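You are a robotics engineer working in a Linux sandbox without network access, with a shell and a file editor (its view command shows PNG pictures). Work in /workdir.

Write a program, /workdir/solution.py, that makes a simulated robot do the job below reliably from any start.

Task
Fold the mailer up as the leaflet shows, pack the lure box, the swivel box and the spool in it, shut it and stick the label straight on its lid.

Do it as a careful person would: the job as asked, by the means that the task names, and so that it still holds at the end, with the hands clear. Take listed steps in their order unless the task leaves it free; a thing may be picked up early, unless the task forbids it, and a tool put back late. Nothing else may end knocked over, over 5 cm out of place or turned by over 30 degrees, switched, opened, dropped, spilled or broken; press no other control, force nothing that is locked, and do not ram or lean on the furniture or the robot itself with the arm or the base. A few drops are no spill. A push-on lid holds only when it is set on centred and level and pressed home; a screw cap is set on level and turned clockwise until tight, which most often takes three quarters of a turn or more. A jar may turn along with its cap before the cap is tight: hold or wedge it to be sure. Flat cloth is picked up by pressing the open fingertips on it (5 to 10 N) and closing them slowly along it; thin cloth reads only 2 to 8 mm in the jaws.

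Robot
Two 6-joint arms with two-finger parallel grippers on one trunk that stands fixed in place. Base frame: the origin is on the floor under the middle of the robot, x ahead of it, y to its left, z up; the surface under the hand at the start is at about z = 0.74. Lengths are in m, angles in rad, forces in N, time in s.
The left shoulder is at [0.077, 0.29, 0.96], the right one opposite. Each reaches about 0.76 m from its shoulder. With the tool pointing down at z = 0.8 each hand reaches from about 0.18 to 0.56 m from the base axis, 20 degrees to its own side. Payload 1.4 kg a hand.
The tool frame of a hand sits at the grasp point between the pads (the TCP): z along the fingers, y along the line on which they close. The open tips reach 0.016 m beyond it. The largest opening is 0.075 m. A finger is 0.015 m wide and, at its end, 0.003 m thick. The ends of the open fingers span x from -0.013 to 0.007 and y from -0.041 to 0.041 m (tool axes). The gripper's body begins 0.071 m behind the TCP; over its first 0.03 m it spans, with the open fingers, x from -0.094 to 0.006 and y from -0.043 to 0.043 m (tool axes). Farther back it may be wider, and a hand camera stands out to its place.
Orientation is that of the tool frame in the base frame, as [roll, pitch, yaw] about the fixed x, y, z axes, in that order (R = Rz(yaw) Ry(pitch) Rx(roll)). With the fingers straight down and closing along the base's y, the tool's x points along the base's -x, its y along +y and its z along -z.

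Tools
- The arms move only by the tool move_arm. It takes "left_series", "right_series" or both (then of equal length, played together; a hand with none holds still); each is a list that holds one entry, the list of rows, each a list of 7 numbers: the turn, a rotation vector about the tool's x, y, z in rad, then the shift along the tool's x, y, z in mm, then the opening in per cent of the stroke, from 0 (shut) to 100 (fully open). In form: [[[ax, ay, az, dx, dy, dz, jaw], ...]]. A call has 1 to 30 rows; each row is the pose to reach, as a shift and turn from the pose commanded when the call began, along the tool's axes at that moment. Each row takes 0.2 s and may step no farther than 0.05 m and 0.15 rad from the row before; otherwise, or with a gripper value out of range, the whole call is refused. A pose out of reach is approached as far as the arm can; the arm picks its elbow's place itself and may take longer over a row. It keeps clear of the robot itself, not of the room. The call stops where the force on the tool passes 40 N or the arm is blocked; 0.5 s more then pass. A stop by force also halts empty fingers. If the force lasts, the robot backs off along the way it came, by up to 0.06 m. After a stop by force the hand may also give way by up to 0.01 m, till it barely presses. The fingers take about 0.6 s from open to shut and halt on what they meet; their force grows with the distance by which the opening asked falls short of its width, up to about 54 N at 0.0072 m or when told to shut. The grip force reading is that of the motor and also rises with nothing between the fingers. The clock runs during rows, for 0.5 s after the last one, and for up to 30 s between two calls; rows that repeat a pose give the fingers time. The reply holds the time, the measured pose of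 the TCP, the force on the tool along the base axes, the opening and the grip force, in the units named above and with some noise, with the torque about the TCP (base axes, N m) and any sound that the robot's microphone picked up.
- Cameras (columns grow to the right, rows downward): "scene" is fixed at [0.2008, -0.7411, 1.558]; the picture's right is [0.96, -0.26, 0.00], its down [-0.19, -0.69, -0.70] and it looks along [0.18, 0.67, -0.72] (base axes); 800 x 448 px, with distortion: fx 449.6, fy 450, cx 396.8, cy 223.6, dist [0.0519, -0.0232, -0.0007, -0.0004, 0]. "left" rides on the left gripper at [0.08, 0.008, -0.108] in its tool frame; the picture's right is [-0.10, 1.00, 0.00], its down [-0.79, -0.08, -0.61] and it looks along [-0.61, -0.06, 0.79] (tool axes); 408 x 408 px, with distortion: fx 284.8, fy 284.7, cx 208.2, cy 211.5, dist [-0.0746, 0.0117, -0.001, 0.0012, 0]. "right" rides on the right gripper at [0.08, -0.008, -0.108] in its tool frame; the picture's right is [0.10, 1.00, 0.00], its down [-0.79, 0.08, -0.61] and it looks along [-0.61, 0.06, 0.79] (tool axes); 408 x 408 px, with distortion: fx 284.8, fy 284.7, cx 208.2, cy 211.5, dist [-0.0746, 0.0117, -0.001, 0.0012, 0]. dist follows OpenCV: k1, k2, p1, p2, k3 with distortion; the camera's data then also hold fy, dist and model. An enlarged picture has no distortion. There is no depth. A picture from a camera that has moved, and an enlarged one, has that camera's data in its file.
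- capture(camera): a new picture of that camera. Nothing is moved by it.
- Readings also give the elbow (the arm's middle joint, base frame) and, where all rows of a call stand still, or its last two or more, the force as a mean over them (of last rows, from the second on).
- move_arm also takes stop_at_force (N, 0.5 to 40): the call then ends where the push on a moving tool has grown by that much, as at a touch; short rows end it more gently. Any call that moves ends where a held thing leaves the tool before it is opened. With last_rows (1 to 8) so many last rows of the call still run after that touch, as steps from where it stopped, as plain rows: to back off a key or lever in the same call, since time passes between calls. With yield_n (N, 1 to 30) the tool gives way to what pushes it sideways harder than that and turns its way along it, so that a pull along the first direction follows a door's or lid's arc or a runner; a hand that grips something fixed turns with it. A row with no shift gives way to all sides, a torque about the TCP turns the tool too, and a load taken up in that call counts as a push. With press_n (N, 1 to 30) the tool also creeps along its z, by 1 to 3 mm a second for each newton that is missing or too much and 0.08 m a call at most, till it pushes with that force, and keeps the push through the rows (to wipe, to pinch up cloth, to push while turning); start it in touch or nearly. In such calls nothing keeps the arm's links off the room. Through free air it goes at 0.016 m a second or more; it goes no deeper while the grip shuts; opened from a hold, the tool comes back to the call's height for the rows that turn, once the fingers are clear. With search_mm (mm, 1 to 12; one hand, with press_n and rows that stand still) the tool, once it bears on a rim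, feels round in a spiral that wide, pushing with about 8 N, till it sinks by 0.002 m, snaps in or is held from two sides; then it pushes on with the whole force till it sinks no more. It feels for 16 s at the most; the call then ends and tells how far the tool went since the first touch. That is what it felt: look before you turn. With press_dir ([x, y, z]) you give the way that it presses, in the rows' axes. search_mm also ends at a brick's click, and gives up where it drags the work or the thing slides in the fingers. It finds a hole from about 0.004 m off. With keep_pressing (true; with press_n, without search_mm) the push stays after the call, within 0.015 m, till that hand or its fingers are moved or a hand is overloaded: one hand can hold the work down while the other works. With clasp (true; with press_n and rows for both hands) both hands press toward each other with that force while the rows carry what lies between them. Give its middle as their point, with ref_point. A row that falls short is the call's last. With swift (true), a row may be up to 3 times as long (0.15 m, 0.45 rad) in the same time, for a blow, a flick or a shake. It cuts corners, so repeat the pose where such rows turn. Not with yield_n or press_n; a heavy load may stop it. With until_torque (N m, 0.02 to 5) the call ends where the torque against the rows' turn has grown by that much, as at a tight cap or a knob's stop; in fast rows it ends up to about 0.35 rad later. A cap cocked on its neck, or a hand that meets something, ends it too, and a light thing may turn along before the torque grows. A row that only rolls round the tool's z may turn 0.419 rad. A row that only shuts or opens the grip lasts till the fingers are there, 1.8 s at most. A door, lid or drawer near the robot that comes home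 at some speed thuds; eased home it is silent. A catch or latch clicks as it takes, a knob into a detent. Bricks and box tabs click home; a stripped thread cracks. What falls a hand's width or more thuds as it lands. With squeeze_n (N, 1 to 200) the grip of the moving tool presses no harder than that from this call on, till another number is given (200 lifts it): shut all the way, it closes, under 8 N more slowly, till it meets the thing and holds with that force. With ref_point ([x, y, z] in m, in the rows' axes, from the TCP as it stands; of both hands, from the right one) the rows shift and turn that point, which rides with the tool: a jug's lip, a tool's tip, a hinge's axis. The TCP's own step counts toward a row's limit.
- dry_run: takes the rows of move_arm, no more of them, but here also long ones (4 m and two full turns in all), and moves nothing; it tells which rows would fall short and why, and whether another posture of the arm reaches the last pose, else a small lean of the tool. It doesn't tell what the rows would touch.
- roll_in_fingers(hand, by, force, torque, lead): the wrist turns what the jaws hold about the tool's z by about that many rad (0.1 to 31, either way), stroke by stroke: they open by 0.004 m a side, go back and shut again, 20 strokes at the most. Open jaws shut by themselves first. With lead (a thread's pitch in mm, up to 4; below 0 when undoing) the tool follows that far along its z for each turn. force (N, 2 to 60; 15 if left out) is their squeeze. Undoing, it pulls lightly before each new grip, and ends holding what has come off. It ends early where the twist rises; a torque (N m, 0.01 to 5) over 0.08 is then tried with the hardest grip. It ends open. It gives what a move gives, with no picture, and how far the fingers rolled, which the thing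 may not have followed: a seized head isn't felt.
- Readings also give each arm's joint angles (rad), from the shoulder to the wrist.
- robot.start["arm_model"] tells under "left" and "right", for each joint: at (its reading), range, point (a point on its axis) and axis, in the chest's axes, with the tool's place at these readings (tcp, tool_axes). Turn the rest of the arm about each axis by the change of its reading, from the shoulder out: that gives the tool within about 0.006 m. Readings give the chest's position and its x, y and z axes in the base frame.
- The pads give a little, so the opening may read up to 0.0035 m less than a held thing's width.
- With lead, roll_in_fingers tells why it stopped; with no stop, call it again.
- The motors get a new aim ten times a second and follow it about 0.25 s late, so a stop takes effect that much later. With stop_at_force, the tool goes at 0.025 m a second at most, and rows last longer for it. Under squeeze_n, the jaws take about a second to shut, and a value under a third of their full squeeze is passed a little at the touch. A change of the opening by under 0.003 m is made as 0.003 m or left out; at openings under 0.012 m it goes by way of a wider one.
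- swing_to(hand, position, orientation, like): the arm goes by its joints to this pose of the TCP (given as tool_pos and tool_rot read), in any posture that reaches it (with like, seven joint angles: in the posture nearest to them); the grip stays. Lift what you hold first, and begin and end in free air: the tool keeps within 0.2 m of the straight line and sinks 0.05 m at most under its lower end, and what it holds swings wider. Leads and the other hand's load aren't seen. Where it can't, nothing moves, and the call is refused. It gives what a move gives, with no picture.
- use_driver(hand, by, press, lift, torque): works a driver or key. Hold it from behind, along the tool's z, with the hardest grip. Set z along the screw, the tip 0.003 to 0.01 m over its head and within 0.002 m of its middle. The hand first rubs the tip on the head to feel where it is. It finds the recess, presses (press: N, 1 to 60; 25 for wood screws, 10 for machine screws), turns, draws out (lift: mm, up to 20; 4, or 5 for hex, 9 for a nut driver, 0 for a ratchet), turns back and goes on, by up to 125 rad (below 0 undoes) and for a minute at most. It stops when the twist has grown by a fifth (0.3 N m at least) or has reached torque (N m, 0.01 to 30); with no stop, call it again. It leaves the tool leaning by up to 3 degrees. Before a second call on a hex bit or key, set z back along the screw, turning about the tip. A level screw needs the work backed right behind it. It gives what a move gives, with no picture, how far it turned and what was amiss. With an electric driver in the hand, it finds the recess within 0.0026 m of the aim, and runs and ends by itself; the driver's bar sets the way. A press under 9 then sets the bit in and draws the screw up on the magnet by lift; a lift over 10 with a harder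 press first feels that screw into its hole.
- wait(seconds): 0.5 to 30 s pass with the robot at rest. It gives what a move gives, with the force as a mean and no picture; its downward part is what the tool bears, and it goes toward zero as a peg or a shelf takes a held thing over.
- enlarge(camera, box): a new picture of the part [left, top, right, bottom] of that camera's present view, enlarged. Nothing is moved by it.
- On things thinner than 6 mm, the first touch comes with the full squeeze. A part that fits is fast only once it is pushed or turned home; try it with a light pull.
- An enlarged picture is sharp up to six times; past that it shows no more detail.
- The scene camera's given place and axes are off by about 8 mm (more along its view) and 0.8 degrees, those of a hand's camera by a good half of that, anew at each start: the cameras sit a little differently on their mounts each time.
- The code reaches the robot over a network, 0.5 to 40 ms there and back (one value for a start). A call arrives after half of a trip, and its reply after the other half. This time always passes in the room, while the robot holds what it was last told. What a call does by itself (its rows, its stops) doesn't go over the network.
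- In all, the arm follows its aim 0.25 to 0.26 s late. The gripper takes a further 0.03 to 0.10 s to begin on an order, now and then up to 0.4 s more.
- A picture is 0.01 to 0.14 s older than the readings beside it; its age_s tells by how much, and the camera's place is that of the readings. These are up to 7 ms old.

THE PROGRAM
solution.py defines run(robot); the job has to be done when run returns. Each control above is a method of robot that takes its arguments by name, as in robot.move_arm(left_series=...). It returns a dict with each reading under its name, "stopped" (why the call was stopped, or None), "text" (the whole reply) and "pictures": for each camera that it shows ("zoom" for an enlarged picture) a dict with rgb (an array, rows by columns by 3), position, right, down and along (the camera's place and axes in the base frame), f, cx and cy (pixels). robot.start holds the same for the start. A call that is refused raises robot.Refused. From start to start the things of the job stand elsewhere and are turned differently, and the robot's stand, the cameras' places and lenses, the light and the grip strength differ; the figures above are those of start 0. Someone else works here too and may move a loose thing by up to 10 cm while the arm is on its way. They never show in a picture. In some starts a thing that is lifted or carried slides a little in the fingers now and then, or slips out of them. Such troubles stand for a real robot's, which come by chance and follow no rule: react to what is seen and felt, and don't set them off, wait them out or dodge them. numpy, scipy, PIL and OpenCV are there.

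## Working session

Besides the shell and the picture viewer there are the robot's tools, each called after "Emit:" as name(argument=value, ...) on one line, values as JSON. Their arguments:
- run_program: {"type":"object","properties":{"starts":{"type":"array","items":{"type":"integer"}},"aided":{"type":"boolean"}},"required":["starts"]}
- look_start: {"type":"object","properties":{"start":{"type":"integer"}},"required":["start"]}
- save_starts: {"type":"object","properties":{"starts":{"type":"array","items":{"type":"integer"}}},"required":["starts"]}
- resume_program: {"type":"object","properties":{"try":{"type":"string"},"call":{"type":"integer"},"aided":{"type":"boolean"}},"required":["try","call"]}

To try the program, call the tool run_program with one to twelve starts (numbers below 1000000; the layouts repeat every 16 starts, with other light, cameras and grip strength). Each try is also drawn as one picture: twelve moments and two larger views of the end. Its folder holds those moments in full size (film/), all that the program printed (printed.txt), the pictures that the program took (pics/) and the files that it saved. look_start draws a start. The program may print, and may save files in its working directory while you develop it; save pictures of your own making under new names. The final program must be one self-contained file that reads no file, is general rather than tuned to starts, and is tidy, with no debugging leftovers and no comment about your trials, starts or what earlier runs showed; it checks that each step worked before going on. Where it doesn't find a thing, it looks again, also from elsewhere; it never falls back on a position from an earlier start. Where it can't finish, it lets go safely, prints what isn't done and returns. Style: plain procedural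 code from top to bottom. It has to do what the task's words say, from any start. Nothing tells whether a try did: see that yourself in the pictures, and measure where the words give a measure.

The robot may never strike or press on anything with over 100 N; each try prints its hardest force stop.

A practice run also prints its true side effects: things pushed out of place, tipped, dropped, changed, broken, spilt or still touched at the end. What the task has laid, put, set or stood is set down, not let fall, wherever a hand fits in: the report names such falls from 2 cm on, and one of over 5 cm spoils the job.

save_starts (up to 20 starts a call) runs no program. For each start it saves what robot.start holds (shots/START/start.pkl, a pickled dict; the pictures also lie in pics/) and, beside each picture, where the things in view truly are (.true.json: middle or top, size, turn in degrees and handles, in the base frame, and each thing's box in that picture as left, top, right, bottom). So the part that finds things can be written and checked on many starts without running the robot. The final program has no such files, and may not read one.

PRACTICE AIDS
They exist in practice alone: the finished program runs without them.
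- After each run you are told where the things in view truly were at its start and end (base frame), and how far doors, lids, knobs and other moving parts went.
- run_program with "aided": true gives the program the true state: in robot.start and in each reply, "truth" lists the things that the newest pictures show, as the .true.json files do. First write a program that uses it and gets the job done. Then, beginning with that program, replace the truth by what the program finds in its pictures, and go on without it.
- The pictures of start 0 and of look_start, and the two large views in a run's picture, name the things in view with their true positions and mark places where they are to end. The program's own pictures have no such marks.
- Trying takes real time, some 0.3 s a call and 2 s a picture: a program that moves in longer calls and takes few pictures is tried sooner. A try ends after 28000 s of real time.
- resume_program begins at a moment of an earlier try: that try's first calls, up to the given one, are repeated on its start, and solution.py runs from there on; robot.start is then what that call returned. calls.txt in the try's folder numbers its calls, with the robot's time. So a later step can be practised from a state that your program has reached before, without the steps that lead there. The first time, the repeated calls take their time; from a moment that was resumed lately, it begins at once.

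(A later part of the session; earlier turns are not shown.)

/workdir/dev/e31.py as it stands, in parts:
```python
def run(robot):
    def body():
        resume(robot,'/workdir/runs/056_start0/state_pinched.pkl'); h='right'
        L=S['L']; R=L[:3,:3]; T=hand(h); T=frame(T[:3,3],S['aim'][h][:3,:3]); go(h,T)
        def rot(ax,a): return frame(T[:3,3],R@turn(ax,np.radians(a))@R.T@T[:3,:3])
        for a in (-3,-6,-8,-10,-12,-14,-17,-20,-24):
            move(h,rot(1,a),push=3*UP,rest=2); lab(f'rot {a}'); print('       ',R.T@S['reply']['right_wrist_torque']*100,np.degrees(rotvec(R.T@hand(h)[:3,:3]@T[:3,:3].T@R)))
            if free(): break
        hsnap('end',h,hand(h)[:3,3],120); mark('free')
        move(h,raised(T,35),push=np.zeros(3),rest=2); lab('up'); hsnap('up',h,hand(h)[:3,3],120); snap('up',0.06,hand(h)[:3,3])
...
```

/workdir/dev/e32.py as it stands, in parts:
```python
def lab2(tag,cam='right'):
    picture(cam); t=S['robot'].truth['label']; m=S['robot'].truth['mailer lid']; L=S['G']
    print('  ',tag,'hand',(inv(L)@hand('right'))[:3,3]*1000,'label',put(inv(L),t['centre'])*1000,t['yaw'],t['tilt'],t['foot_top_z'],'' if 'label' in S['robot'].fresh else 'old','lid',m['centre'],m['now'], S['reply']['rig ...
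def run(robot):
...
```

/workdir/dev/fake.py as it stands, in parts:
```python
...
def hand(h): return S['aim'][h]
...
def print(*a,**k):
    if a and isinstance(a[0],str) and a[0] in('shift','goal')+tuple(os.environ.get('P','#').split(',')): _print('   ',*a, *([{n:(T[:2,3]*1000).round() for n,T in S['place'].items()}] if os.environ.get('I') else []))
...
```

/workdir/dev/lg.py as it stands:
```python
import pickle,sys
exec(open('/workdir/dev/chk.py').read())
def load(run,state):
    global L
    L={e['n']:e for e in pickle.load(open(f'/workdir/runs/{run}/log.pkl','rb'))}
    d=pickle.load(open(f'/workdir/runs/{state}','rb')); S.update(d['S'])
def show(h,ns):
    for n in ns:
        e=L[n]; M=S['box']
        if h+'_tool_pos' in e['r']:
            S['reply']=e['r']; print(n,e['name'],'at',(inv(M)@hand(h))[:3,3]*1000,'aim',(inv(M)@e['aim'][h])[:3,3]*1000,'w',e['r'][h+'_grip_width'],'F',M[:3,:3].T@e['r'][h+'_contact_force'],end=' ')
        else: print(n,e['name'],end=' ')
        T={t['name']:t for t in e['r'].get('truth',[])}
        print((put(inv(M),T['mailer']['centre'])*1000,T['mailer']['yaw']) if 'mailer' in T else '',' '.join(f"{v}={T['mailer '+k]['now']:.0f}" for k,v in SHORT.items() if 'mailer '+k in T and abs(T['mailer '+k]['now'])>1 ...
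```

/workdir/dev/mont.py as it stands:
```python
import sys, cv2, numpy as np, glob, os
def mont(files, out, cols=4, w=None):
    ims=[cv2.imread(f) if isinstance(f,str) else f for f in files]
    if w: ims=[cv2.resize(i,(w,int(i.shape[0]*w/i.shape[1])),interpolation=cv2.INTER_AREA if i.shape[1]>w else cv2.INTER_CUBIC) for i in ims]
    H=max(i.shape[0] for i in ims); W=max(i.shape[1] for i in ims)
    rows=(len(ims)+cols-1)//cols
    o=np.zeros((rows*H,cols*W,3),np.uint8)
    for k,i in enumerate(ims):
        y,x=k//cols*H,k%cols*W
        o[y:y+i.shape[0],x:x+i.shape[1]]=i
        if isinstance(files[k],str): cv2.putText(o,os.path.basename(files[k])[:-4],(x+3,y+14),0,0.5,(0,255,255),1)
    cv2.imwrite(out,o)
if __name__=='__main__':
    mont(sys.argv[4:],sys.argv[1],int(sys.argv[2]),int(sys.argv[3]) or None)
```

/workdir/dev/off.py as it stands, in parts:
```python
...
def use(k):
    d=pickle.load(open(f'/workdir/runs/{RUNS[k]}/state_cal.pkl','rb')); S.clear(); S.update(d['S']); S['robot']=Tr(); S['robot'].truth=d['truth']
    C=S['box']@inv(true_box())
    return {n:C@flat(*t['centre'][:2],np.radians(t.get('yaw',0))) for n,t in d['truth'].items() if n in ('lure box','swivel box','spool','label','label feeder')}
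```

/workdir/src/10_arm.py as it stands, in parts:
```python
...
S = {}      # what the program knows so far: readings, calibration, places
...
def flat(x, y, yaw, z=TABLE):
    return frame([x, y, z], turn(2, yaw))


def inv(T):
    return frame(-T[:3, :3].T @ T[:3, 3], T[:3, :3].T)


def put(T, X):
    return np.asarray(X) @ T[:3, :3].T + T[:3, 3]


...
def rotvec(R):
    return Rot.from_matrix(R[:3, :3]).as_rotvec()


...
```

```bash
cd /workdir && cat > /tmp/l1.py <<'E'
exec(open('/workdir/dev/lg.py').read())
import sys
for k,ns in ((0,range(88,113)),(2,range(60,70)),(4,range(72,82)),(6,range(85,95)),(9,range(75,85)),(14,range(82,92))):
    load(f'073_start{k}',f'073_start{k}/state_L.pkl'); h='right'
    T0=None
    for n in sorted(L):
        for t in L[n]['r'].get('truth',[]):
            if t['name']=='label' and T0 is None: T0=S['C']@flat(*t['centre'][:2],np.radians(t['yaw']),0.815)
    print('start',k,'seen rel true',(inv(T0)@S['place']['feeder'])[:3,3]*1000)
    R=T0[:3,:3]; R0=None
    for n in ns:
        e=L[n]; r=e['r']
        if h+'_tool_pos' not in r or e['name']=='dry_run': continue
        S['reply']=r; H=hand(h)
        if R0 is None and r[h+'_grip_width']<0.001: R0=H[:3,:3]
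        T={t['name']:t for t in r.get('truth',[])}
        print(n,e['name'][:4],'at',(inv(T0)@H)[:3,3]*1000,'aim',(inv(T0)@e['aim'][h])[:3,3]*1000,'rot',None if R0 is None else np.degrees(rotvec(R.T@H[:3,:3]@R0.T@R)),'w',r[h+'_grip_width'],'F',R.T@r[h+'_contact_force'],'M',R.T@r[h+'_wrist_torque']*100,
          *( (put(inv(T0)@S['C'],T['label']['centre'])*1000,T['label']['tilt'],T['label']['foot_top_z'],T['label feeder']['tilt']) if 'label' in T and 'label feeder' in T else ()))
E
python3 /tmp/l1.py | sed 's/  */ /g'
```

```text
start 0 seen rel true [-3.8 -4.7 0. ]
88 move at [ 6.3 -58.7 63. ] aim [ 8.5 -55.3 67.4] rot None w 0.0261 F [-0.1 -0.4 1.3] M [-4.3 2.7 1. ] [0. 0. 0.] 0 [0.815, 0.816] 0
89 move at [ 1.8 -46.9 18.2] aim [ 6.1 -45.7 20.7] rot None w 0.0261 F [-0.6 -0.4 1.9] M [0. 0. 3.] [0. 0. 0.] 0 [0.815, 0.816] 0
90 move at [ -3.5 -23.9 2.9] aim [ 0.3 -23.3 5. ] rot None w 0.0261 F [ 0.8 -0.4 1.8] M [5.1 2.4 4. ] [0. 0. 0.] 0 [0.815, 0.816] 0
91 move at [ -3.5 -25.2 6.6] aim [ 0.3 -23.3 5. ] rot [ 0. -0. -0.] w 0.0002 F [ 0.4 -4.3 4.9] M [ 3.5 -7.7 33. ] [0. 0. 6.] 0 [0.815, 0.828] 0
93 move at [ -3.9 -24. 10. ] aim [ -1.9 -24.8 7.7] rot [-1.6 -8.8 -2.6] w 0.0006 F [ 6.5 2.8 -4.4] M [ -0.5 90.8 -26. ] [-0.9 0.4 8. ] 1 [0.815, 0.83] 1
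94 move at [ -3.5 -24.6 9.7] aim [ -1.9 -24.8 19.7] rot [-3.4 -9.2 -2.8] w 0.0008 F [ 1.3 5.5 -4.8] M [ 6.5 72.2 -41. ] [-0.9 0.4 8. ] 1 [0.815, 0.83] 1
96 move at [ -3.1 -23.8 9.9] aim [ -1.9 -24.8 7.7] rot [ -2. -16.2 -3.4] w 0.0022 F [ 6.7 2.4 -4.5] M [ -3.6 94.1 -33. ] [0. 0. 7.] 0 [0.815, 0.83] 0
97 move at [ -3.4 -24.6 10.2] aim [ -1.9 -24.8 19.7] rot [ -3.4 -17. -3.4] w 0.0022 F [ 2.4 5.6 -5.3] M [ 5.6 75.8 -41. ] [-0.9 0.4 8. ] 1 [0.815, 0.831] 1
99 move at [ -2.7 -24.7 7.7] aim [ -1.9 -24.8 7.7] rot [-0.8 -0.6 -0.3] w 0.0262 F [-3.9 -0.6 1.7] M [-4.1 -8.1 -2. ] [0. 0. 1.] 0 [0.815, 0.817] 0
100 move at [ 7.9 -54.6 91.2] aim [ 6.3 -56.9 90.2] rot [-0.2 -2.2 -0.1] w 0.0262 F [-0.1 0.7 -2.3] M [-11.9 -6.3 -3. ] [0. 0. 0.] 0 [0.815, 0.816] 0
101 move at [-28.5 -34.3 122.2] aim [-25.3 -36.3 122.1] rot [-40.2 -44.9 34.8] w 0.0749 F [ 0.5 -0.6 -1.9] M [ 4.5 3.6 -6. ] [0. 0. 0.] 0 [0.815, 0.816] 0
104 move at [ 4.8 -58.2 62.3] aim [ 6.6 -56. 67.4] rot [-2.4 -0.9 -0.3] w 0.0259 F [ 0.3 -0.7 1.2] M [-8.2 0.9 -1. ] [0. 0. 0.] 0 [0.815, 0.816] 0
105 move at [ 1. -45.5 19.1] aim [ 4.2 -46.3 20.7] rot [-1. -0.3 -0.2] w 0.0259 F [ 0.8 -0.3 1.8] M [3.6 4. 1. ] [0. 0. 0.] 0 [0.815, 0.816] 0
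106 move at [ -5.5 -23.6 3.7] aim [ -1.4 -23.8 5. ] rot [-1.1 -0.4 -0.3] w 0.0259 F [ 0.3 -1. 2.2] M [0.9 8.2 4. ] [0. 0. 0.] 0 [0.815, 0.816] 0
107 move at [ -5.3 -25.6 6.5] aim [ -1.4 -23.8 5. ] rot [ 0.1 -0.2 -0.4] w 0.0002 F [ 0.7 -5.6 5.3] M [ 7.5 -23. 6. ] [0. 0. 6.] 0 [0.815, 0.828] 0
109 move at [ -5.2 -24.4 9.3] aim [ -4.1 -25.5 7.3] rot [-1.6 -9.3 -3. ] w 0.001 F [ 6.5 2.5 -3.5] M [ 1.2 87. -23. ] [-1.3 -0.6 7. ] 0 [0.815, 0.829] 0
110 move at [ -5.5 -24.9 9.6] aim [ -4.1 -25.5 19.3] rot [-2.9 -9.6 -3. ] w 0.001 F [ 3.8 3.6 -5.9] M [ 8.1 73.8 -30. ] [-1.3 -0.6 8. ] 0 [0.815, 0.83] 0
112 move at [ -5.1 -24.4 10.4] aim [ -4.1 -25.5 7.3] rot [ -1.8 -16.1 -3.6] w 0.0021 F [ 6.9 4.5 -5. ] M [ -1.7 93.4 -30. ] [-1.3 -0.6 8. ] 0 [0.815, 0.83] 0
start 2 seen rel true [ 1.1 -1.9 0. ]
60 move at [ 11.7 -56.5 62. ] aim [ 9.8 -54.9 67.4] rot None w 0.026 F [-4.2 -3. 1.1] M [-4.9 -0.8 0. ] [ 0. -0. 0.] 0 [0.815, 0.816] 0
61 move at [ 4.6 -46. 16.7] aim [ 7.3 -45.3 20.7] rot None w 0.026 F [ 1.2 -0.4 1.8] M [-0.8 7.2 2. ] [ 0. -0. 0.] 0 [0.815, 0.816] 0
62 move at [ -1. -23.8 1.3] aim [ 1.3 -22.9 5. ] rot None w 0.026 F [-5.1 -4.6 1.4] M [0.1 6.7 5. ] [ 0. -0. 0.] 0 [0.815, 0.816] 0
63 move at [ -0.3 -21.6 6.4] aim [ 1.3 -22.9 5. ] rot [-0. -0. -0.] w 0.0002 F [-4.3 -6.7 3.1] M [ 0.1 -23.7 5. ] [ 0. -0. 7.] 0 [0.815, 0.828] 0
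65 move at [ 5.4 -15.7 27.3] aim [ 0.9 -22.4 8.1] rot [ 1.4 -13.8 -1.3] w 0.0002 F [ 3.5 2.7 -0.5] M [-9.8 0.6 -4. ] [ 4.5 6.7 26. ] 10 [0.827, 0.854] 0
66 move at [ -0.1 -22.2 20. ] aim [ 0.9 -22.4 20.1] rot [ -0.7 -12.4 -0.6] w 0.0002 F [-0. -0.1 0.9] M [3.2 4. 3. ] [-1.3 -0.4 17. ] 10 [0.818, 0.847] 0
68 move at [ 4.2 -18.2 123.3] aim [ 0.9 -22.4 118.1] rot [ 0.3 -2.2 -0.6] w 0.0002 F [-5.7 -3.9 0.4] M [ -6.9 -13.3 1. ] [ 0. 4.5 122. ] 4 [0.929, 0.945] 0
start 4 seen rel true [ 0.9 -0.5 0. ]
72 swin at [ -1. -23.7 6.2] aim [ 1.1 -21.5 5. ] rot [-0. 0. 0.] w 0.0003 F [ 1.1 -2.3 2.8] M [ -3.1 -32.5 -31. ] [-0.9 2.9 8. ] 0 [0.815, 0.831] 0
73 swin at [ -0.9 -23.7 6.2] aim [ 1.1 -21.5 5. ] rot [ 0. 0. -0.] w 0.0003 F [ 1.3 -2.7 2. ] M [ -0.5 -14.9 -10. ] [-0.9 2.9 8. ] 0 [0.815, 0.831] 0
74 move at [ -0.8 -23.7 6.3] aim [ 1.1 -21.5 5. ] rot [ 0. 0. -0.] w 0.0003 F [ 1. -2.1 2.1] M [ -3.6 -8.5 -11. ] [-0.9 2.9 8. ] 0 [0.815, 0.831] 0
75 move at [ -0.9 -23.3 5.8] aim [ 1.1 -21.5 5. ] rot [-0. -0. -0.1] w 0.0003 F [ 2.6 -7.7 8.9] M [ -6.7 -11.6 -9. ] [-0.9 2.9 8. ] 0 [0.815, 0.831] 0
77 move at [ -0.1 -22.4 7.1] aim [ -0.9 -22.9 6.3] rot [-0.7 -9.8 -3.3] w 0.0006 F [ 2. -1.2 -6.2] M [ 5.2 84.7 -37. ] [-1.2 3.8 9. ] 0 [0.815, 0.834] 0
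78 move at [ -1. -22. 18.3] aim [ -0.9 -22.9 18.3] rot [ 0.5 -13.1 -0.5] w 0.0003 F [ 1.4 0.7 -0.7] M [10.8 5.6 1. ] [-4.1 2.9 17. ] 20 [0.815, 0.849] 0
80 move at [ 1.5 -17.3 119.2] aim [ -0.9 -22.9 116.3] rot [ 1.5 -1.6 -1. ] w 0.0003 F [-0.4 0.4 -2.7] M [ 1.2 -7. -3. ] [ -3.8 5.1 121. ] 16 [0.925, 0.947] 0
start 6 seen rel true [-1.3 -0.8 0. ]
85 swin at [ -5.3 -23.4 12.1] aim [ -1.3 -21.8 5. ] rot [0. 0. 0.] w 0.0002 F [ 3.5 -0.8 2.9] M [-0.7 11.6 23. ] [-3.6 3.6 9. ] 0 [0.815, 0.833] 0
86 swin at [ -5.1 -23.4 12. ] aim [ -1.3 -21.8 5. ] rot [ 0. -0.1 0. ] w 0.0002 F [ 3.4 -0.9 2.1] M [-1.4 19.7 27. ] [-3.6 3.6 9. ] 0 [0.815, 0.833] 0
87 move at [ -5. -23.5 12. ] aim [ -1.3 -21.8 5. ] rot [ 0. -0.1 0. ] w 0.0002 F [ 2.6 -1.6 0.4] M [ 2.9 8.1 19. ] [-3.6 3.6 9. ] 0 [0.815, 0.833] 0
88 move at [ -4.8 -22.5 11. ] aim [ -1.3 -21.8 5. ] rot [ 0. -0.5 -0.3] w 0.0002 F [ 7.2 -4.3 3.5] M [ 8.5 7.1 22. ] [-3.6 3.6 9. ] 0 [0.815, 0.833] 0
90 move at [ -7.3 -14.6 18.3] aim [ -4.7 -22.4 11.3] rot [ -0.9 -12.9 -3.1] w 0.0002 F [ 0.4 0. -2.8] M [-10.2 -4.6 0. ] [-6.8 8.7 13. ] 25 [0.812, 0.844] 0
91 move at [ -5.6 -24.1 21.1] aim [ -4.7 -22.4 23.3] rot [ -1.5 -14.7 -1.2] w 0.0002 F [-0.2 1.1 -1.8] M [ 2. 11.1 1. ] [-6.1 -1.6 17. ] 28 [0.813, 0.851] 0
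93 move at [ -3.5 -18.3 120.9] aim [ -4.7 -22.4 121.3] rot [-0.3 -3.5 -1.6] w 0.0002 F [-1.3 -0.2 -2.6] M [ 5.3 -2.4 -7. ] [ -3.6 0. 121. ] 31 [0.918, 0.954] 0
start 9 seen rel true [1.7 1.5 0. ]
75 move at [ 7. -55.5 62.1] aim [ 10.1 -51.6 67.4] rot None w 0.0262 F [ 1.5 2.4 -0.6] M [-5.3 -9.4 -2. ] [ 0. -0. 0.] 0 [0.815, 0.816] 0
76 move at [ 5.9 -44. 18. ] aim [ 7.6 -42. 20.7] rot None w 0.0262 F [ 0.5 -1.2 2.5] M [-3. -0.2 9. ] [ 0. -0. 0.] 0 [0.815, 0.816] 0
77 move at [ 0.8 -18. 2.9] aim [ 1.7 -19.5 5. ] rot None w 0.0262 F [-0.1 -1.8 2.4] M [-6.4 4.5 9. ] [ 0. -0. -5.] 0 [0.803, 0.816] 0
78 move at [ 1.3 -17.9 2.2] aim [ 1.7 -19.5 5. ] rot [-0. -0. 0.] w 0.0002 F [ 1.3 -5.9 5.3] M [-11.8 -2.9 1. ] [-0.1 1. 7. ] 0 [0.815, 0.828] 0
80 move at [ 0.7 -17.7 5. ] aim [ 1.9 -18.2 3.2] rot [ 0.9 -11.7 0.1] w 0.0002 F [ 1.8 -0.6 -2.4] M [-14.5 5.9 0. ] [-1.1 0.9 11. ] 7 [0.815, 0.836] 0
81 move at [ -1.8 -20.7 11. ] aim [ 1.9 -18.2 15.2] rot [ 0.2 -11.7 0.3] w 0.0002 F [ 0.4 -0.3 0.2] M [ 6.6 5.5 -1. ] [-3.9 -1.3 14. ] 14 [0.815, 0.844] 0
83 move at [ 4.9 -14.2 116.6] aim [ 1.9 -18.2 113.2] rot [ 2.1 -1.3 0. ] w 0.0002 F [-0.4 0.9 -2.3] M [ 0.8 -11. -4. ] [ 1. 0.1 111. ] 24 [0.908, 0.945] 0
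start 14 seen rel true [ 0.4 -0.4 0. ]
82 move at [ 6.3 -56.9 61.8] aim [ 8.8 -53.4 67.4] rot None w 0.026 F [ 0.2 -0.2 0.6] M [-4. 0.6 2. ] [-0. 0. 0.] 0 [0.815, 0.816] 0
83 move at [ 3.2 -44.3 18.7] aim [ 6.3 -43.8 20.7] rot None w 0.026 F [ 0.1 -1.4 1.7] M [-1.7 2.3 0. ] [-0. 0. 0.] 0 [0.815, 0.816] 0
84 move at [ -2.9 -22.3 3.3] aim [ 0.4 -21.4 5. ] rot None w 0.026 F [-0.2 -0.9 2.3] M [5.4 2.2 3. ] [-0. 0. 0.] 0 [0.815, 0.816] 0
85 move at [ -2.2 -21.4 4.9] aim [ 0.4 -21.4 5. ] rot [ 0. -0. 0.] w 0.0002 F [ 2.3 -2.7 3.8] M [-3.8 1.6 32. ] [-0. 0. 7.] 0 [0.815, 0.828] 0
87 move at [ 0.3 -17.3 17.1] aim [ -0.3 -21.9 6.5] rot [ 1.1 -11.8 -0.6] w 0.0002 F [ 2.9 0.2 -1.1] M [0.4 9. 1. ] [ 0.5 3. 16. ] 28 [0.81, 0.852] 0
88 move at [ -1.5 -20.8 16.8] aim [ -0.3 -21.9 18.5] rot [ -0.2 -12.4 -0.1] w 0.0002 F [ 0.9 0.2 -0.3] M [ 7.4 1.9 -1. ] [-2.1 -0.6 16. ] 27 [0.81, 0.852] 0
90 move at [ 3.9 -20.5 117. ] aim [ -0.3 -21.9 116.5] rot [ 0.2 -2.8 -0.1] w 0.0002 F [ 1.3 1. -1.7] M [ -3.7 -10.5 -1. ] [ 2.8 -1.5 117. ] 27 [0.917, 0.948] 0
```

```bash
cd /workdir && cat src/20_cam.py src/35_things.py; sed -n 1,75p src/30_blank.py
```

```text
# ---------------------------------------------------------------- the hands' cameras

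def nominal_mount(s):
    along = unit([-0.6086, -0.0602 * s, 0.7912])
    right = unit(np.cross([-0.7875, -0.0775 * s, -0.6114], along))
    return frame([0.08, 0.0078 * s, -0.1238], np.c_[right, np.cross(along, right), along])


def block(xs, ys, zs):
    return np.array([[x, y, z] for x in xs for y in ys for z in zs]) / 1000


MOUNT = {h: nominal_mount(SIDE[h]) for h in HANDS}
TIP_MARKS = np.array([[0.0064, -0.039, -0.0032], [0.0064, 0.039, -0.0032]])     # open fingertips, as pictured
FINGER = np.vstack([block((-6, 7), (0, 3), (0,)), block((-100, 7), (0, 25), (-76, -90))])
GRIPPER = [block((-100, 8), (-48, 48), (-126, -78)), block((-82, -6), (-38, 38), (-260, -126)),
           block((0, 103), (-25, 25), (-150, -112))]
# The table top, seen from above, in cells.
CELL = 0.004
GRID = np.stack(np.meshgrid(np.arange(0.1, 1, CELL), np.arange(-0.8, 0.8, CELL), TABLE, indexing='ij'), -1)[:, :, 0]


def place_camera(pic):
    """Give the picture its camera's calibrated pose."""
    h = pic['camera']
    pic['hand'] = forward(h, pic['q'] + S['offset'][h])
    pic['T'] = pic['hand'] @ S['mount'][h]
    return pic


def picture(h):
    """A picture from this hand, with its brightness, its tints against the grey table, and what the hands hide."""
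    pic = dict(S['robot'].capture(camera=h)['pictures'][h], camera=h)
    axes = Rot.from_matrix(np.c_[pic['right'], pic['down'], pic['along']]).as_matrix()
    pic['q'] = joints_for(h, frame(pic['position'], axes) @ inv(MOUNT[h])) - PLAY * S['way'][h]
    place_camera(pic)
    parts = []
    for k, T in ((h, pic['hand']), (OTHER[h], hand(OTHER[h]))):
        finger = FINGER + [0, S['reply'][k + '_grip_width'] / 2, 0]
        parts += [put(T, X) for X in [finger, finger * [1, -1, 1]] + GRIPPER[:1 if k == h else 3]]
    pic['hidden'] = grown(shade(pic, [X for X in parts if put(inv(pic['T']), X)[:, 2].min() > 0.01]), 6)
    return tint(pic)


def tint(pic):
    rgb = cv2.GaussianBlur(pic['rgb'].astype(np.float32), (0, 0), 0.8) + 1
    if pic['camera'] not in S['grey']:
        plain = rgb[(pic['hidden'] == 0) & (np.abs(np.log(rgb[..., 0] / rgb[..., 2])) < 0.2)]
        S['grey'][pic['camera']] = np.median(plain[plain[:, 1] > np.median(plain[:, 1])], 0)
    r, g, b = np.log(rgb / S['grey'][pic['camera']]).transpose(2, 0, 1)
    pic.update(light=(r + g + b) / 3, red=r - b, green=g - (r + b) / 2)
    return pic


def project(pic, X, T=None):
    T = pic['T'] if T is None else T
    d = (np.asarray(X) - T[:3, 3]) @ T[:3, :3]
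    depth = np.maximum(d[..., 2], 1e-3)
    x, y = d[..., 0] / depth, d[..., 1] / depth
    k1, k2, p1, p2 = pic['dist'][:4]
    r2 = np.minimum(x * x + y * y, 1.5)
    f = 1 + k1 * r2 + k2 * r2 * r2
    x, y = x * f + 2 * p1 * x * y + p2 * (r2 + 2 * x * x), y * f + p1 * (r2 + 2 * y * y) + 2 * p2 * x * y
    return np.stack([pic['cx'] + pic['f'] * x, pic['cy'] + pic['fy'] * y], -1)


def unproject(pic, uv, z):
    """The points at height z that show at these pixels."""
    K = np.array([[pic['f'], 0, pic['cx']], [0, pic['fy'], pic['cy']], [0, 0, 1]])
    rays = cv2.undistortPoints(np.reshape(uv, (-1, 1, 2)).astype(float), K, np.array(pic['dist'], float))[:, 0]
    rays = np.c_[rays, np.ones(len(rays))] @ pic['T'][:3, :3].T
    return pic['T'][:3, 3] + rays * (z - pic['T'][2, 3]) / np.minimum(rays[:, 2:], -0.05)


def sample(image, uv):
    uv = np.clip(uv, -9, 9999).astype(np.float32)
    if uv.ndim == 2:
        return sample(image, uv[None])[0]
    return cv2.remap(image, uv[..., 0], uv[..., 1], cv2.INTER_LINEAR, borderMode=cv2.BORDER_REPLICATE)


def in_sight(pic, uv, border=3):
    return (uv.min(-1) > border) & (uv.max(-1) < len(pic['rgb']) - 1 - border) & (sample(pic['hidden'], uv) == 0)


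def overhead(pic, image):
    """An image laid out on the table's cells; 0 where those are not in sight."""
    uv = project(pic, GRID)
    return sample(image.astype(np.float32), uv) * in_sight(pic, uv)


def cells(X):
    """Where points of the room lie in an overhead image."""
    return ((np.asarray(X) - GRID[0, 0]) / CELL)[..., 1::-1]


def filled(shape, point_sets):
    """A mask of the convex hulls of these sets of pixels."""
    mask = np.zeros(shape[:2], np.uint8)
    for uv in point_sets:
        cv2.fillConvexPoly(mask, cv2.convexHull(np.int32(8 * np.clip(uv, -9999, 9999))), 1, shift=3)
    return mask


def shade(pic, solids):
    return filled(pic['rgb'].shape, [project(pic, X) for X in solids])


def distances(mask):
    """How far (pixels) each pixel is from the mask."""
    return cv2.distanceTransform(np.uint8(mask == 0), cv2.DIST_L2, 5)


def grown(mask, by):
    return np.uint8(distances(mask) <= by)


def find_steps(image, uv, normal, reach):
    """Along each normal, where the image drops most: the places and the drops."""
    s = np.arange(-reach - 1, reach + 1.1, 0.5)
    profile = sample(image, uv[:, None] + s[None, :, None] * normal[:, None])
    drop = profile[:, :-2] - profile[:, 2:]
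    i, k = np.arange(len(uv)), drop[:, 1:-1].argmax(1) + 1
    a, b, c = drop[i, k - 1], drop[i, k], drop[i, k + 1]
    d = s[k + 1] + np.clip(0.25 * (a - c) / np.minimum(a - 2 * b + c, -1e-3), -0.5, 0.5)
    return uv + d[:, None] * normal, np.where((b >= a) & (b >= c), b, 0)


def outline(pic, solids):
    """Points on the outline of convex solids, as weights on their corners, and the outward normals in the picture."""
    uv, first, spots = project(pic, np.vstack(solids)), 0, []
    for solid in solids:
        ring = first + cv2.convexHull(np.float32(uv[first:first + len(solid)]), returnPoints=False).ravel()
        first += len(solid)
        for i, j in zip(ring, np.roll(ring, -1)):
            n = int(min(np.linalg.norm(uv[j] - uv[i]), 400) / 4 + 0.5)
            spots += [(i, j, (k + 0.5) / n) for k in range(n)]
    i, j, t = map(np.array, zip(*spots))
    weights = np.eye(len(uv))[i] * (1 - t[:, None]) + np.eye(len(uv))[j] * t[:, None]
    normal = (uv[j] - uv[i])[:, ::-1] * [1, -1] / np.linalg.norm(uv[j] - uv[i], axis=1)[:, None]
    outside = sample(shade(pic, solids), weights @ uv + 2.5 * normal) == 0
    return weights[outside], normal[outside]


def fit_shape(pic, image, model, guess, spread, reaches=(9, 5, 3)):
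    """Fit the outline of model(figures), a list of convex solids, to where the image drops from 1 to 0.
    Returns the figures and the share of the outline in sight that is matched."""
    guess, figures, share = np.array(guess, float), np.array(guess, float), 0
    for reach in reaches:
        weights, normal = outline(pic, model(figures))
        edge, drop = find_steps(image, project(pic, weights @ np.vstack(model(figures))), normal, reach)
        seen = in_sight(pic, edge) & in_sight(pic, edge + 3 * normal)
        ok = seen & (drop > 0.1)
        if ok.sum() < 12:
            return figures, 0
        weights, normal, edge = weights[ok], normal[ok], edge[ok]
        fit = least_squares(lambda v: np.r_[np.sum((project(pic, weights @ np.vstack(model(v))) - edge) * normal, 1),
                                            (v - guess) / spread],
                            figures, loss='cauchy', f_scale=reach / 3, x_scale=spread, max_nfev=6)
        figures, share = fit.x, np.sum(np.abs(fit.fun[:ok.sum()]) < 2) / seen.sum()
    return figures, share


def view_pose(h, target, heading, lean, roll, distance, up=0.1):
    """The hand's pose at which the target shows above the fingertips: `up` from the picture's middle, as a slope."""
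    T = pointing([0, 0, 0], heading, lean, roll)
    return shifted(T, target - put(T @ MOUNT[h], distance * unit([0, -up, 1])))


# ---------------------------------------------------------------- finding the things on the table

SIZES = {'swivel box': (60, 42, 16), 'spool': (54, 54, 17), 'lure box': (95, 36, 17), 'label': (76, 66, 0.1)}
ITEMS = ('swivel box', 'spool', 'lure box')
FEEDER_TOP = TABLE + 0.075


def solid(name):
    """The corners of a thing; those of the feeder are given from the middle of its label."""
    if name == 'feeder':
        return block((-62, 62), (-34, 111), (-75, 1))
    if name == 'open mailer':
        return block((-148, 148), (-50, 55), (0, 235))
    length, width, height = SIZES[name]
    if name == 'spool':
        return np.array([[np.cos(a) * width / 2, np.sin(a) * width / 2, z] for a in np.arange(16) * np.pi / 8
                         for z in (0, height)]) / 1000
    return block((-length / 2, length / 2), (-width / 2, width / 2), (0, height))


def colour_of(pic, name):
    """An image that is 1 on this thing's colour and 0 on the other colours."""
    light, red, green = pic['light'], pic['red'], pic['green']
    if name == 'label':
        return np.clip(np.minimum((light + 0.1) / 0.6, 3 - np.abs(red) / 0.08), 0, 1)
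    return np.clip({'swivel box': (-red - 0.12) / 0.5, 'lure box': np.minimum((red - 0.4) / 0.5, (green - 0.08) / 0.2),
                    'spool': np.minimum((green - 0.03) / 0.16, (0.5 - red) / 0.2)}[name], 0, 1)


def find_in(pic, name, z):
    """Where the thing, resting at height z, is in this picture: how well it matches, and its pose. Or None."""
    image = colour_of(pic, name)
    mask = np.uint8((image > 0.5) & (pic['hidden'] == 0))
    if name == 'spool':
        for ring in cv2.findContours(np.uint8(colour_of(pic, 'lure box') > 0.5), cv2.RETR_EXTERNAL, 1)[0]:
            mask[filled(mask.shape, [ring[:, 0]]) > 0] = 0
    mask = cv2.morphologyEx(mask, cv2.MORPH_CLOSE, np.ones((5, 5)))
    if name == 'label':
        for ring in cv2.findContours(mask, cv2.RETR_EXTERNAL, 1)[0]:
            cv2.fillPoly(mask, [ring], 1)
        mask = cv2.morphologyEx(mask, cv2.MORPH_OPEN, cv2.getStructuringElement(cv2.MORPH_ELLIPSE, (9, 9)))
    found = []
    for ring in cv2.findContours(mask, cv2.RETR_EXTERNAL, cv2.CHAIN_APPROX_NONE)[0]:
        if len(ring) < 50 or ring.min() < 2 or ring.max() > len(mask) - 3:
            continue
        uv = cv2.convexHull(ring)[:, 0]
        corners = cv2.boxPoints(cv2.minAreaRect(np.float32(unproject(pic, uv, z + SIZES[name][2] / 2000)[:, :2])))
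        long = max(corners[1] - corners[0], corners[2] - corners[1], key=np.linalg.norm)
        patch = filled(mask.shape, [uv])
        for yaw in np.arctan2(long[1], long[0]) + np.array([0, np.pi / 2]):
            guess = [*corners.mean(0), yaw]
            shape = shade(pic, [put(flat(*guess, z), solid(name))])
            if np.sum(patch & shape) > 0.55 * np.sum(patch | shape):
                clean = cv2.GaussianBlur(np.maximum(image, cv2.erode(patch, np.ones((3, 3)))), (0, 0), 0.7)
                place, _ = fit_shape(pic, clean, lambda v: [put(flat(*v, z), solid(name))], guess, [0.01, 0.01, 0.3], (4, 3))
                shape = shade(pic, [put(flat(*place, z), solid(name))])
                found.append((np.sum(patch & shape) / np.sum(patch | shape), flat(*place, z)))
    return max((f for f in found if f[0] > 0.62), key=lambda f: f[0], default=None)


def find_best(pics, name, z=TABLE):
    """The thing's pose from the picture that shows it best, or None. Its y points away from the robot."""
    found = [(f[0] - 0.5 * np.linalg.norm(f[1][:3, 3] - pic['T'][:3, 3]), f[1]) for pic in pics
             for f in [find_in(pic, name, z)] if f and f[1][0, 3] < S['front edge'] + 0.5]
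    T = max(found, key=lambda f: f[0], default=(0, None))[1]
    return T if T is None or T[0, 1] > 0 else T @ frame(R=turn(2, np.pi))


def map_table(pics):
    """Find the table's front and left edges, the items, and what stands at the table's back."""
    blank = distances(filled(GRID.shape, [cells(put(S['box'], OUTLINE))]))
    bare = GRID[(blank > 2) & (blank < 12) & (GRID[..., 0] > S['box'][0, 3])]
    for h in HANDS:
        S['grey'][h] = 1 + np.median(np.vstack([sample(pic['rgb'], uv)[in_sight(pic, uv)] for pic in pics
                                                for uv in [project(pic, bare)] if pic['camera'] == h]), 0)
    seen = np.array([(overhead(pic, np.ones_like(pic['red'])) > 0) & (blank > 2) for pic in pics])
    red, light = [np.ma.median(np.ma.array([overhead(tint(pic), pic[key]) for pic in pics], mask=~seen), 0)
                  for key in ('red', 'light')]
    beyond = np.clip(red, 0, 0.1) * 6 - np.clip(light, -0.9, 0)
    x, y = GRID[:, 0, 0], GRID[0, :, 1]
    step = (beyond[:-6] - beyond[6:])[:, np.abs(y) < 0.4].mean(1).filled(0) * (x[3:-3] > 0.17) * (x[3:-3] < S['box'][0, 3])
    S['front edge'] = np.average(x[3:-3], weights=np.maximum(step - 0.7 * step.max(), 0))
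    step = (beyond[:, 6:] - beyond[:, :-6])[(x > S['front edge'] + 0.04) & (x < S['front edge'] + 0.4)].mean(0).filled(0)
    S['left edge'] = y[3:-3][np.argmax(step * (y[3:-3] > 0.4))]
    found = {name: find_best(pics, name) for name in ITEMS}
    found['feeder'] = find_best([pic for pic in pics if pic['camera'] == 'right'], 'label', FEEDER_TOP)
    S['place'] = {name: T for name, T in found.items() if T is not None}
    things = grown(filled(GRID.shape, [cells(put(T, solid(name))) for name, T in S['place'].items()]), 7)
    tall = (cv2.blur(red.filled(0), (5, 5)) > 0.05) & (things == 0)
    tall &= (GRID[..., 0] > S['front edge'] + 0.3) & (GRID[..., 1] < S['left edge'])
    barred = tall & grown(distances(~tall) > 14, 22) | (GRID[..., 1] > S['left edge'] + 0.012)
    S['open'] = CELL * (distances(barred) - distances(barred == 0))


# ---------------------------------------------------------------- the flat blank, and calibration on it
# The mailer's frame: origin on the table under the middle of its floor, x to its right, y toward its lid.

CARD = 0.003
HALF_OUTLINE = [
    (0, -109.6), (5.5, -111), (9.6, -115), (11.1, -120.5), (90.3, -120.5), (90.3, -118.7), (108.6, -117.3),
    (133.2, -102.5), (133.2, -55), (129.3, -51), (100, -49), (166.9, -49), (166.9, -44.7), (244.2, -41.7),
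    (244.2, -10.5), (247, -8), (247, 8), (244.2, 10.5), (244.2, 41.7), (166.9, 44.7), (166.9, 49), (100, 49),
    (129.3, 51), (133.2, 55), (133.2, 102.5), (108.6, 117.3), (90.3, 118.7), (92.1, 124.6), (102.9, 127.8),
    (113.9, 133.3), (123.4, 139.9), (138.2, 153.7), (146, 163), (146, 183.5), (82.6, 206.3), (82.6, 213.3),
    (77.4, 213.3), (77.4, 258.5), (76.2, 265.3), (72, 272.7), (64, 278.4), (55.7, 280)]
OUTLINE = np.array([(x, y, 0) for x, y in HALF_OUTLINE] + [(-x, y, 0) for x, y in HALF_OUTLINE[:0:-1]]) / 1000


def blank_edges():
    """Points along the top of the blank's edge, its slits left out, and the edge's direction at each."""
    P, D = [], []
    for a, b in zip(OUTLINE, np.roll(OUTLINE, -1, 0)):
        length = np.linalg.norm(b - a) - 0.004
        n = max(1, int(length / 0.006)) if length > 0.001 else 0
        P += [a + unit(b - a) * (0.002 + (k + 0.5) / n * length) + CARD * UP for k in range(n)]
        D += [unit(b - a)] * n
    x, y = np.abs(P)[:, 0], np.array(P)[:, 1]
    slit = (x < 0.137) & (np.abs(np.abs(y) - 0.05) < 0.004) | (x < 0.1) & (np.abs(y - 0.122) < 0.006)
    return np.array(P)[~slit], np.array(D)[~slit]


EDGE, EDGE_WAY = blank_edges()


def card_in(pic):
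    """An image that is 1 on card and 0 on grey things."""
    return np.clip(pic['red'] / 0.3 - 0.1, 0, 1) * np.clip(3 - pic['green'] / 0.1, 0, 1)


def find_blank(pics, yaws):
    """The blank's rough place, or None."""
    evidence = np.clip(sum(overhead(pic, 2 * card_in(pic) - 1) for pic in pics), -1, 1)
    found = []
    for yaw in yaws:
        shape = np.zeros((151, 151), np.float32)
        cv2.fillPoly(shape, [np.int32((OUTLINE @ turn(2, yaw).T)[:, 1::-1] / CELL + 75.5)], 1)
        match = cv2.filter2D(evidence, -1, shape / shape.sum(), borderType=cv2.BORDER_CONSTANT)
        found.append((match.max(), *GRID.reshape(-1, 3)[match.argmax(), :2], yaw))
    return flat(*max(found)[1:]) if max(found)[0] > 0.2 else None


def fit_blank(pic, M):
    """Match the outline of the blank, which lies roughly at M, in one picture whose camera's pose is in doubt."""
    M = find_blank([pic], yaw_of(M) + np.radians(np.arange(-12, 13, 4)))
    if M is None:
        return None
    tan = cv2.GaussianBlur(pic['rgb'][..., 0].astype(np.float32) - pic['rgb'][..., 2], (0, 0), 0.7)
    C = inv(M) @ pic['T']
    for reach in (16, 10, 5, 3):
        uv = project(pic, EDGE, C)
        n = (project(pic, EDGE + 0.001 * EDGE_WAY, C) - uv)[:, ::-1] * [-1, 1]
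        n /= np.linalg.norm(n, axis=1)[:, None] + 1e-9
        e, drop = find_steps(tan, uv, n, reach)
        ok = in_sight(pic, e) & (drop > 5)
        if ok.sum() < 50:
            return None
        fit = least_squares(lambda v: np.r_[np.sum((project(pic, EDGE[ok], C @ small(v)) - e[ok]) * n[ok], 1), 20 * v],
                            np.zeros(6), loss='cauchy', f_scale=max(0.4, reach / 8), x_scale=[0.01] * 3 + [0.003] * 3,
                            max_nfev=12)
        C = C @ small(fit.x)
    good = np.flatnonzero(ok)[np.abs(fit.fun[:-6]) < 0.8]
    if len(good) < max(60, 0.7 * ok.sum()):
        return None
    return dict(pic=pic, P=EDGE[good[::3]], e=e[good[::3]], n=n[good[::3]])


def clear_way(h, path, floor):
```

```bash
cd /workdir && python3 dev/mont.py v/a.png 3 520 runs/073_start2/look074.jpg runs/073_start4/look086.jpg runs/073_start6/look099.jpg runs/073_start9/look089.jpg runs/073_start14/look096.jpg runs/073_start6/look120.jpg
```

```text
(no output)
```

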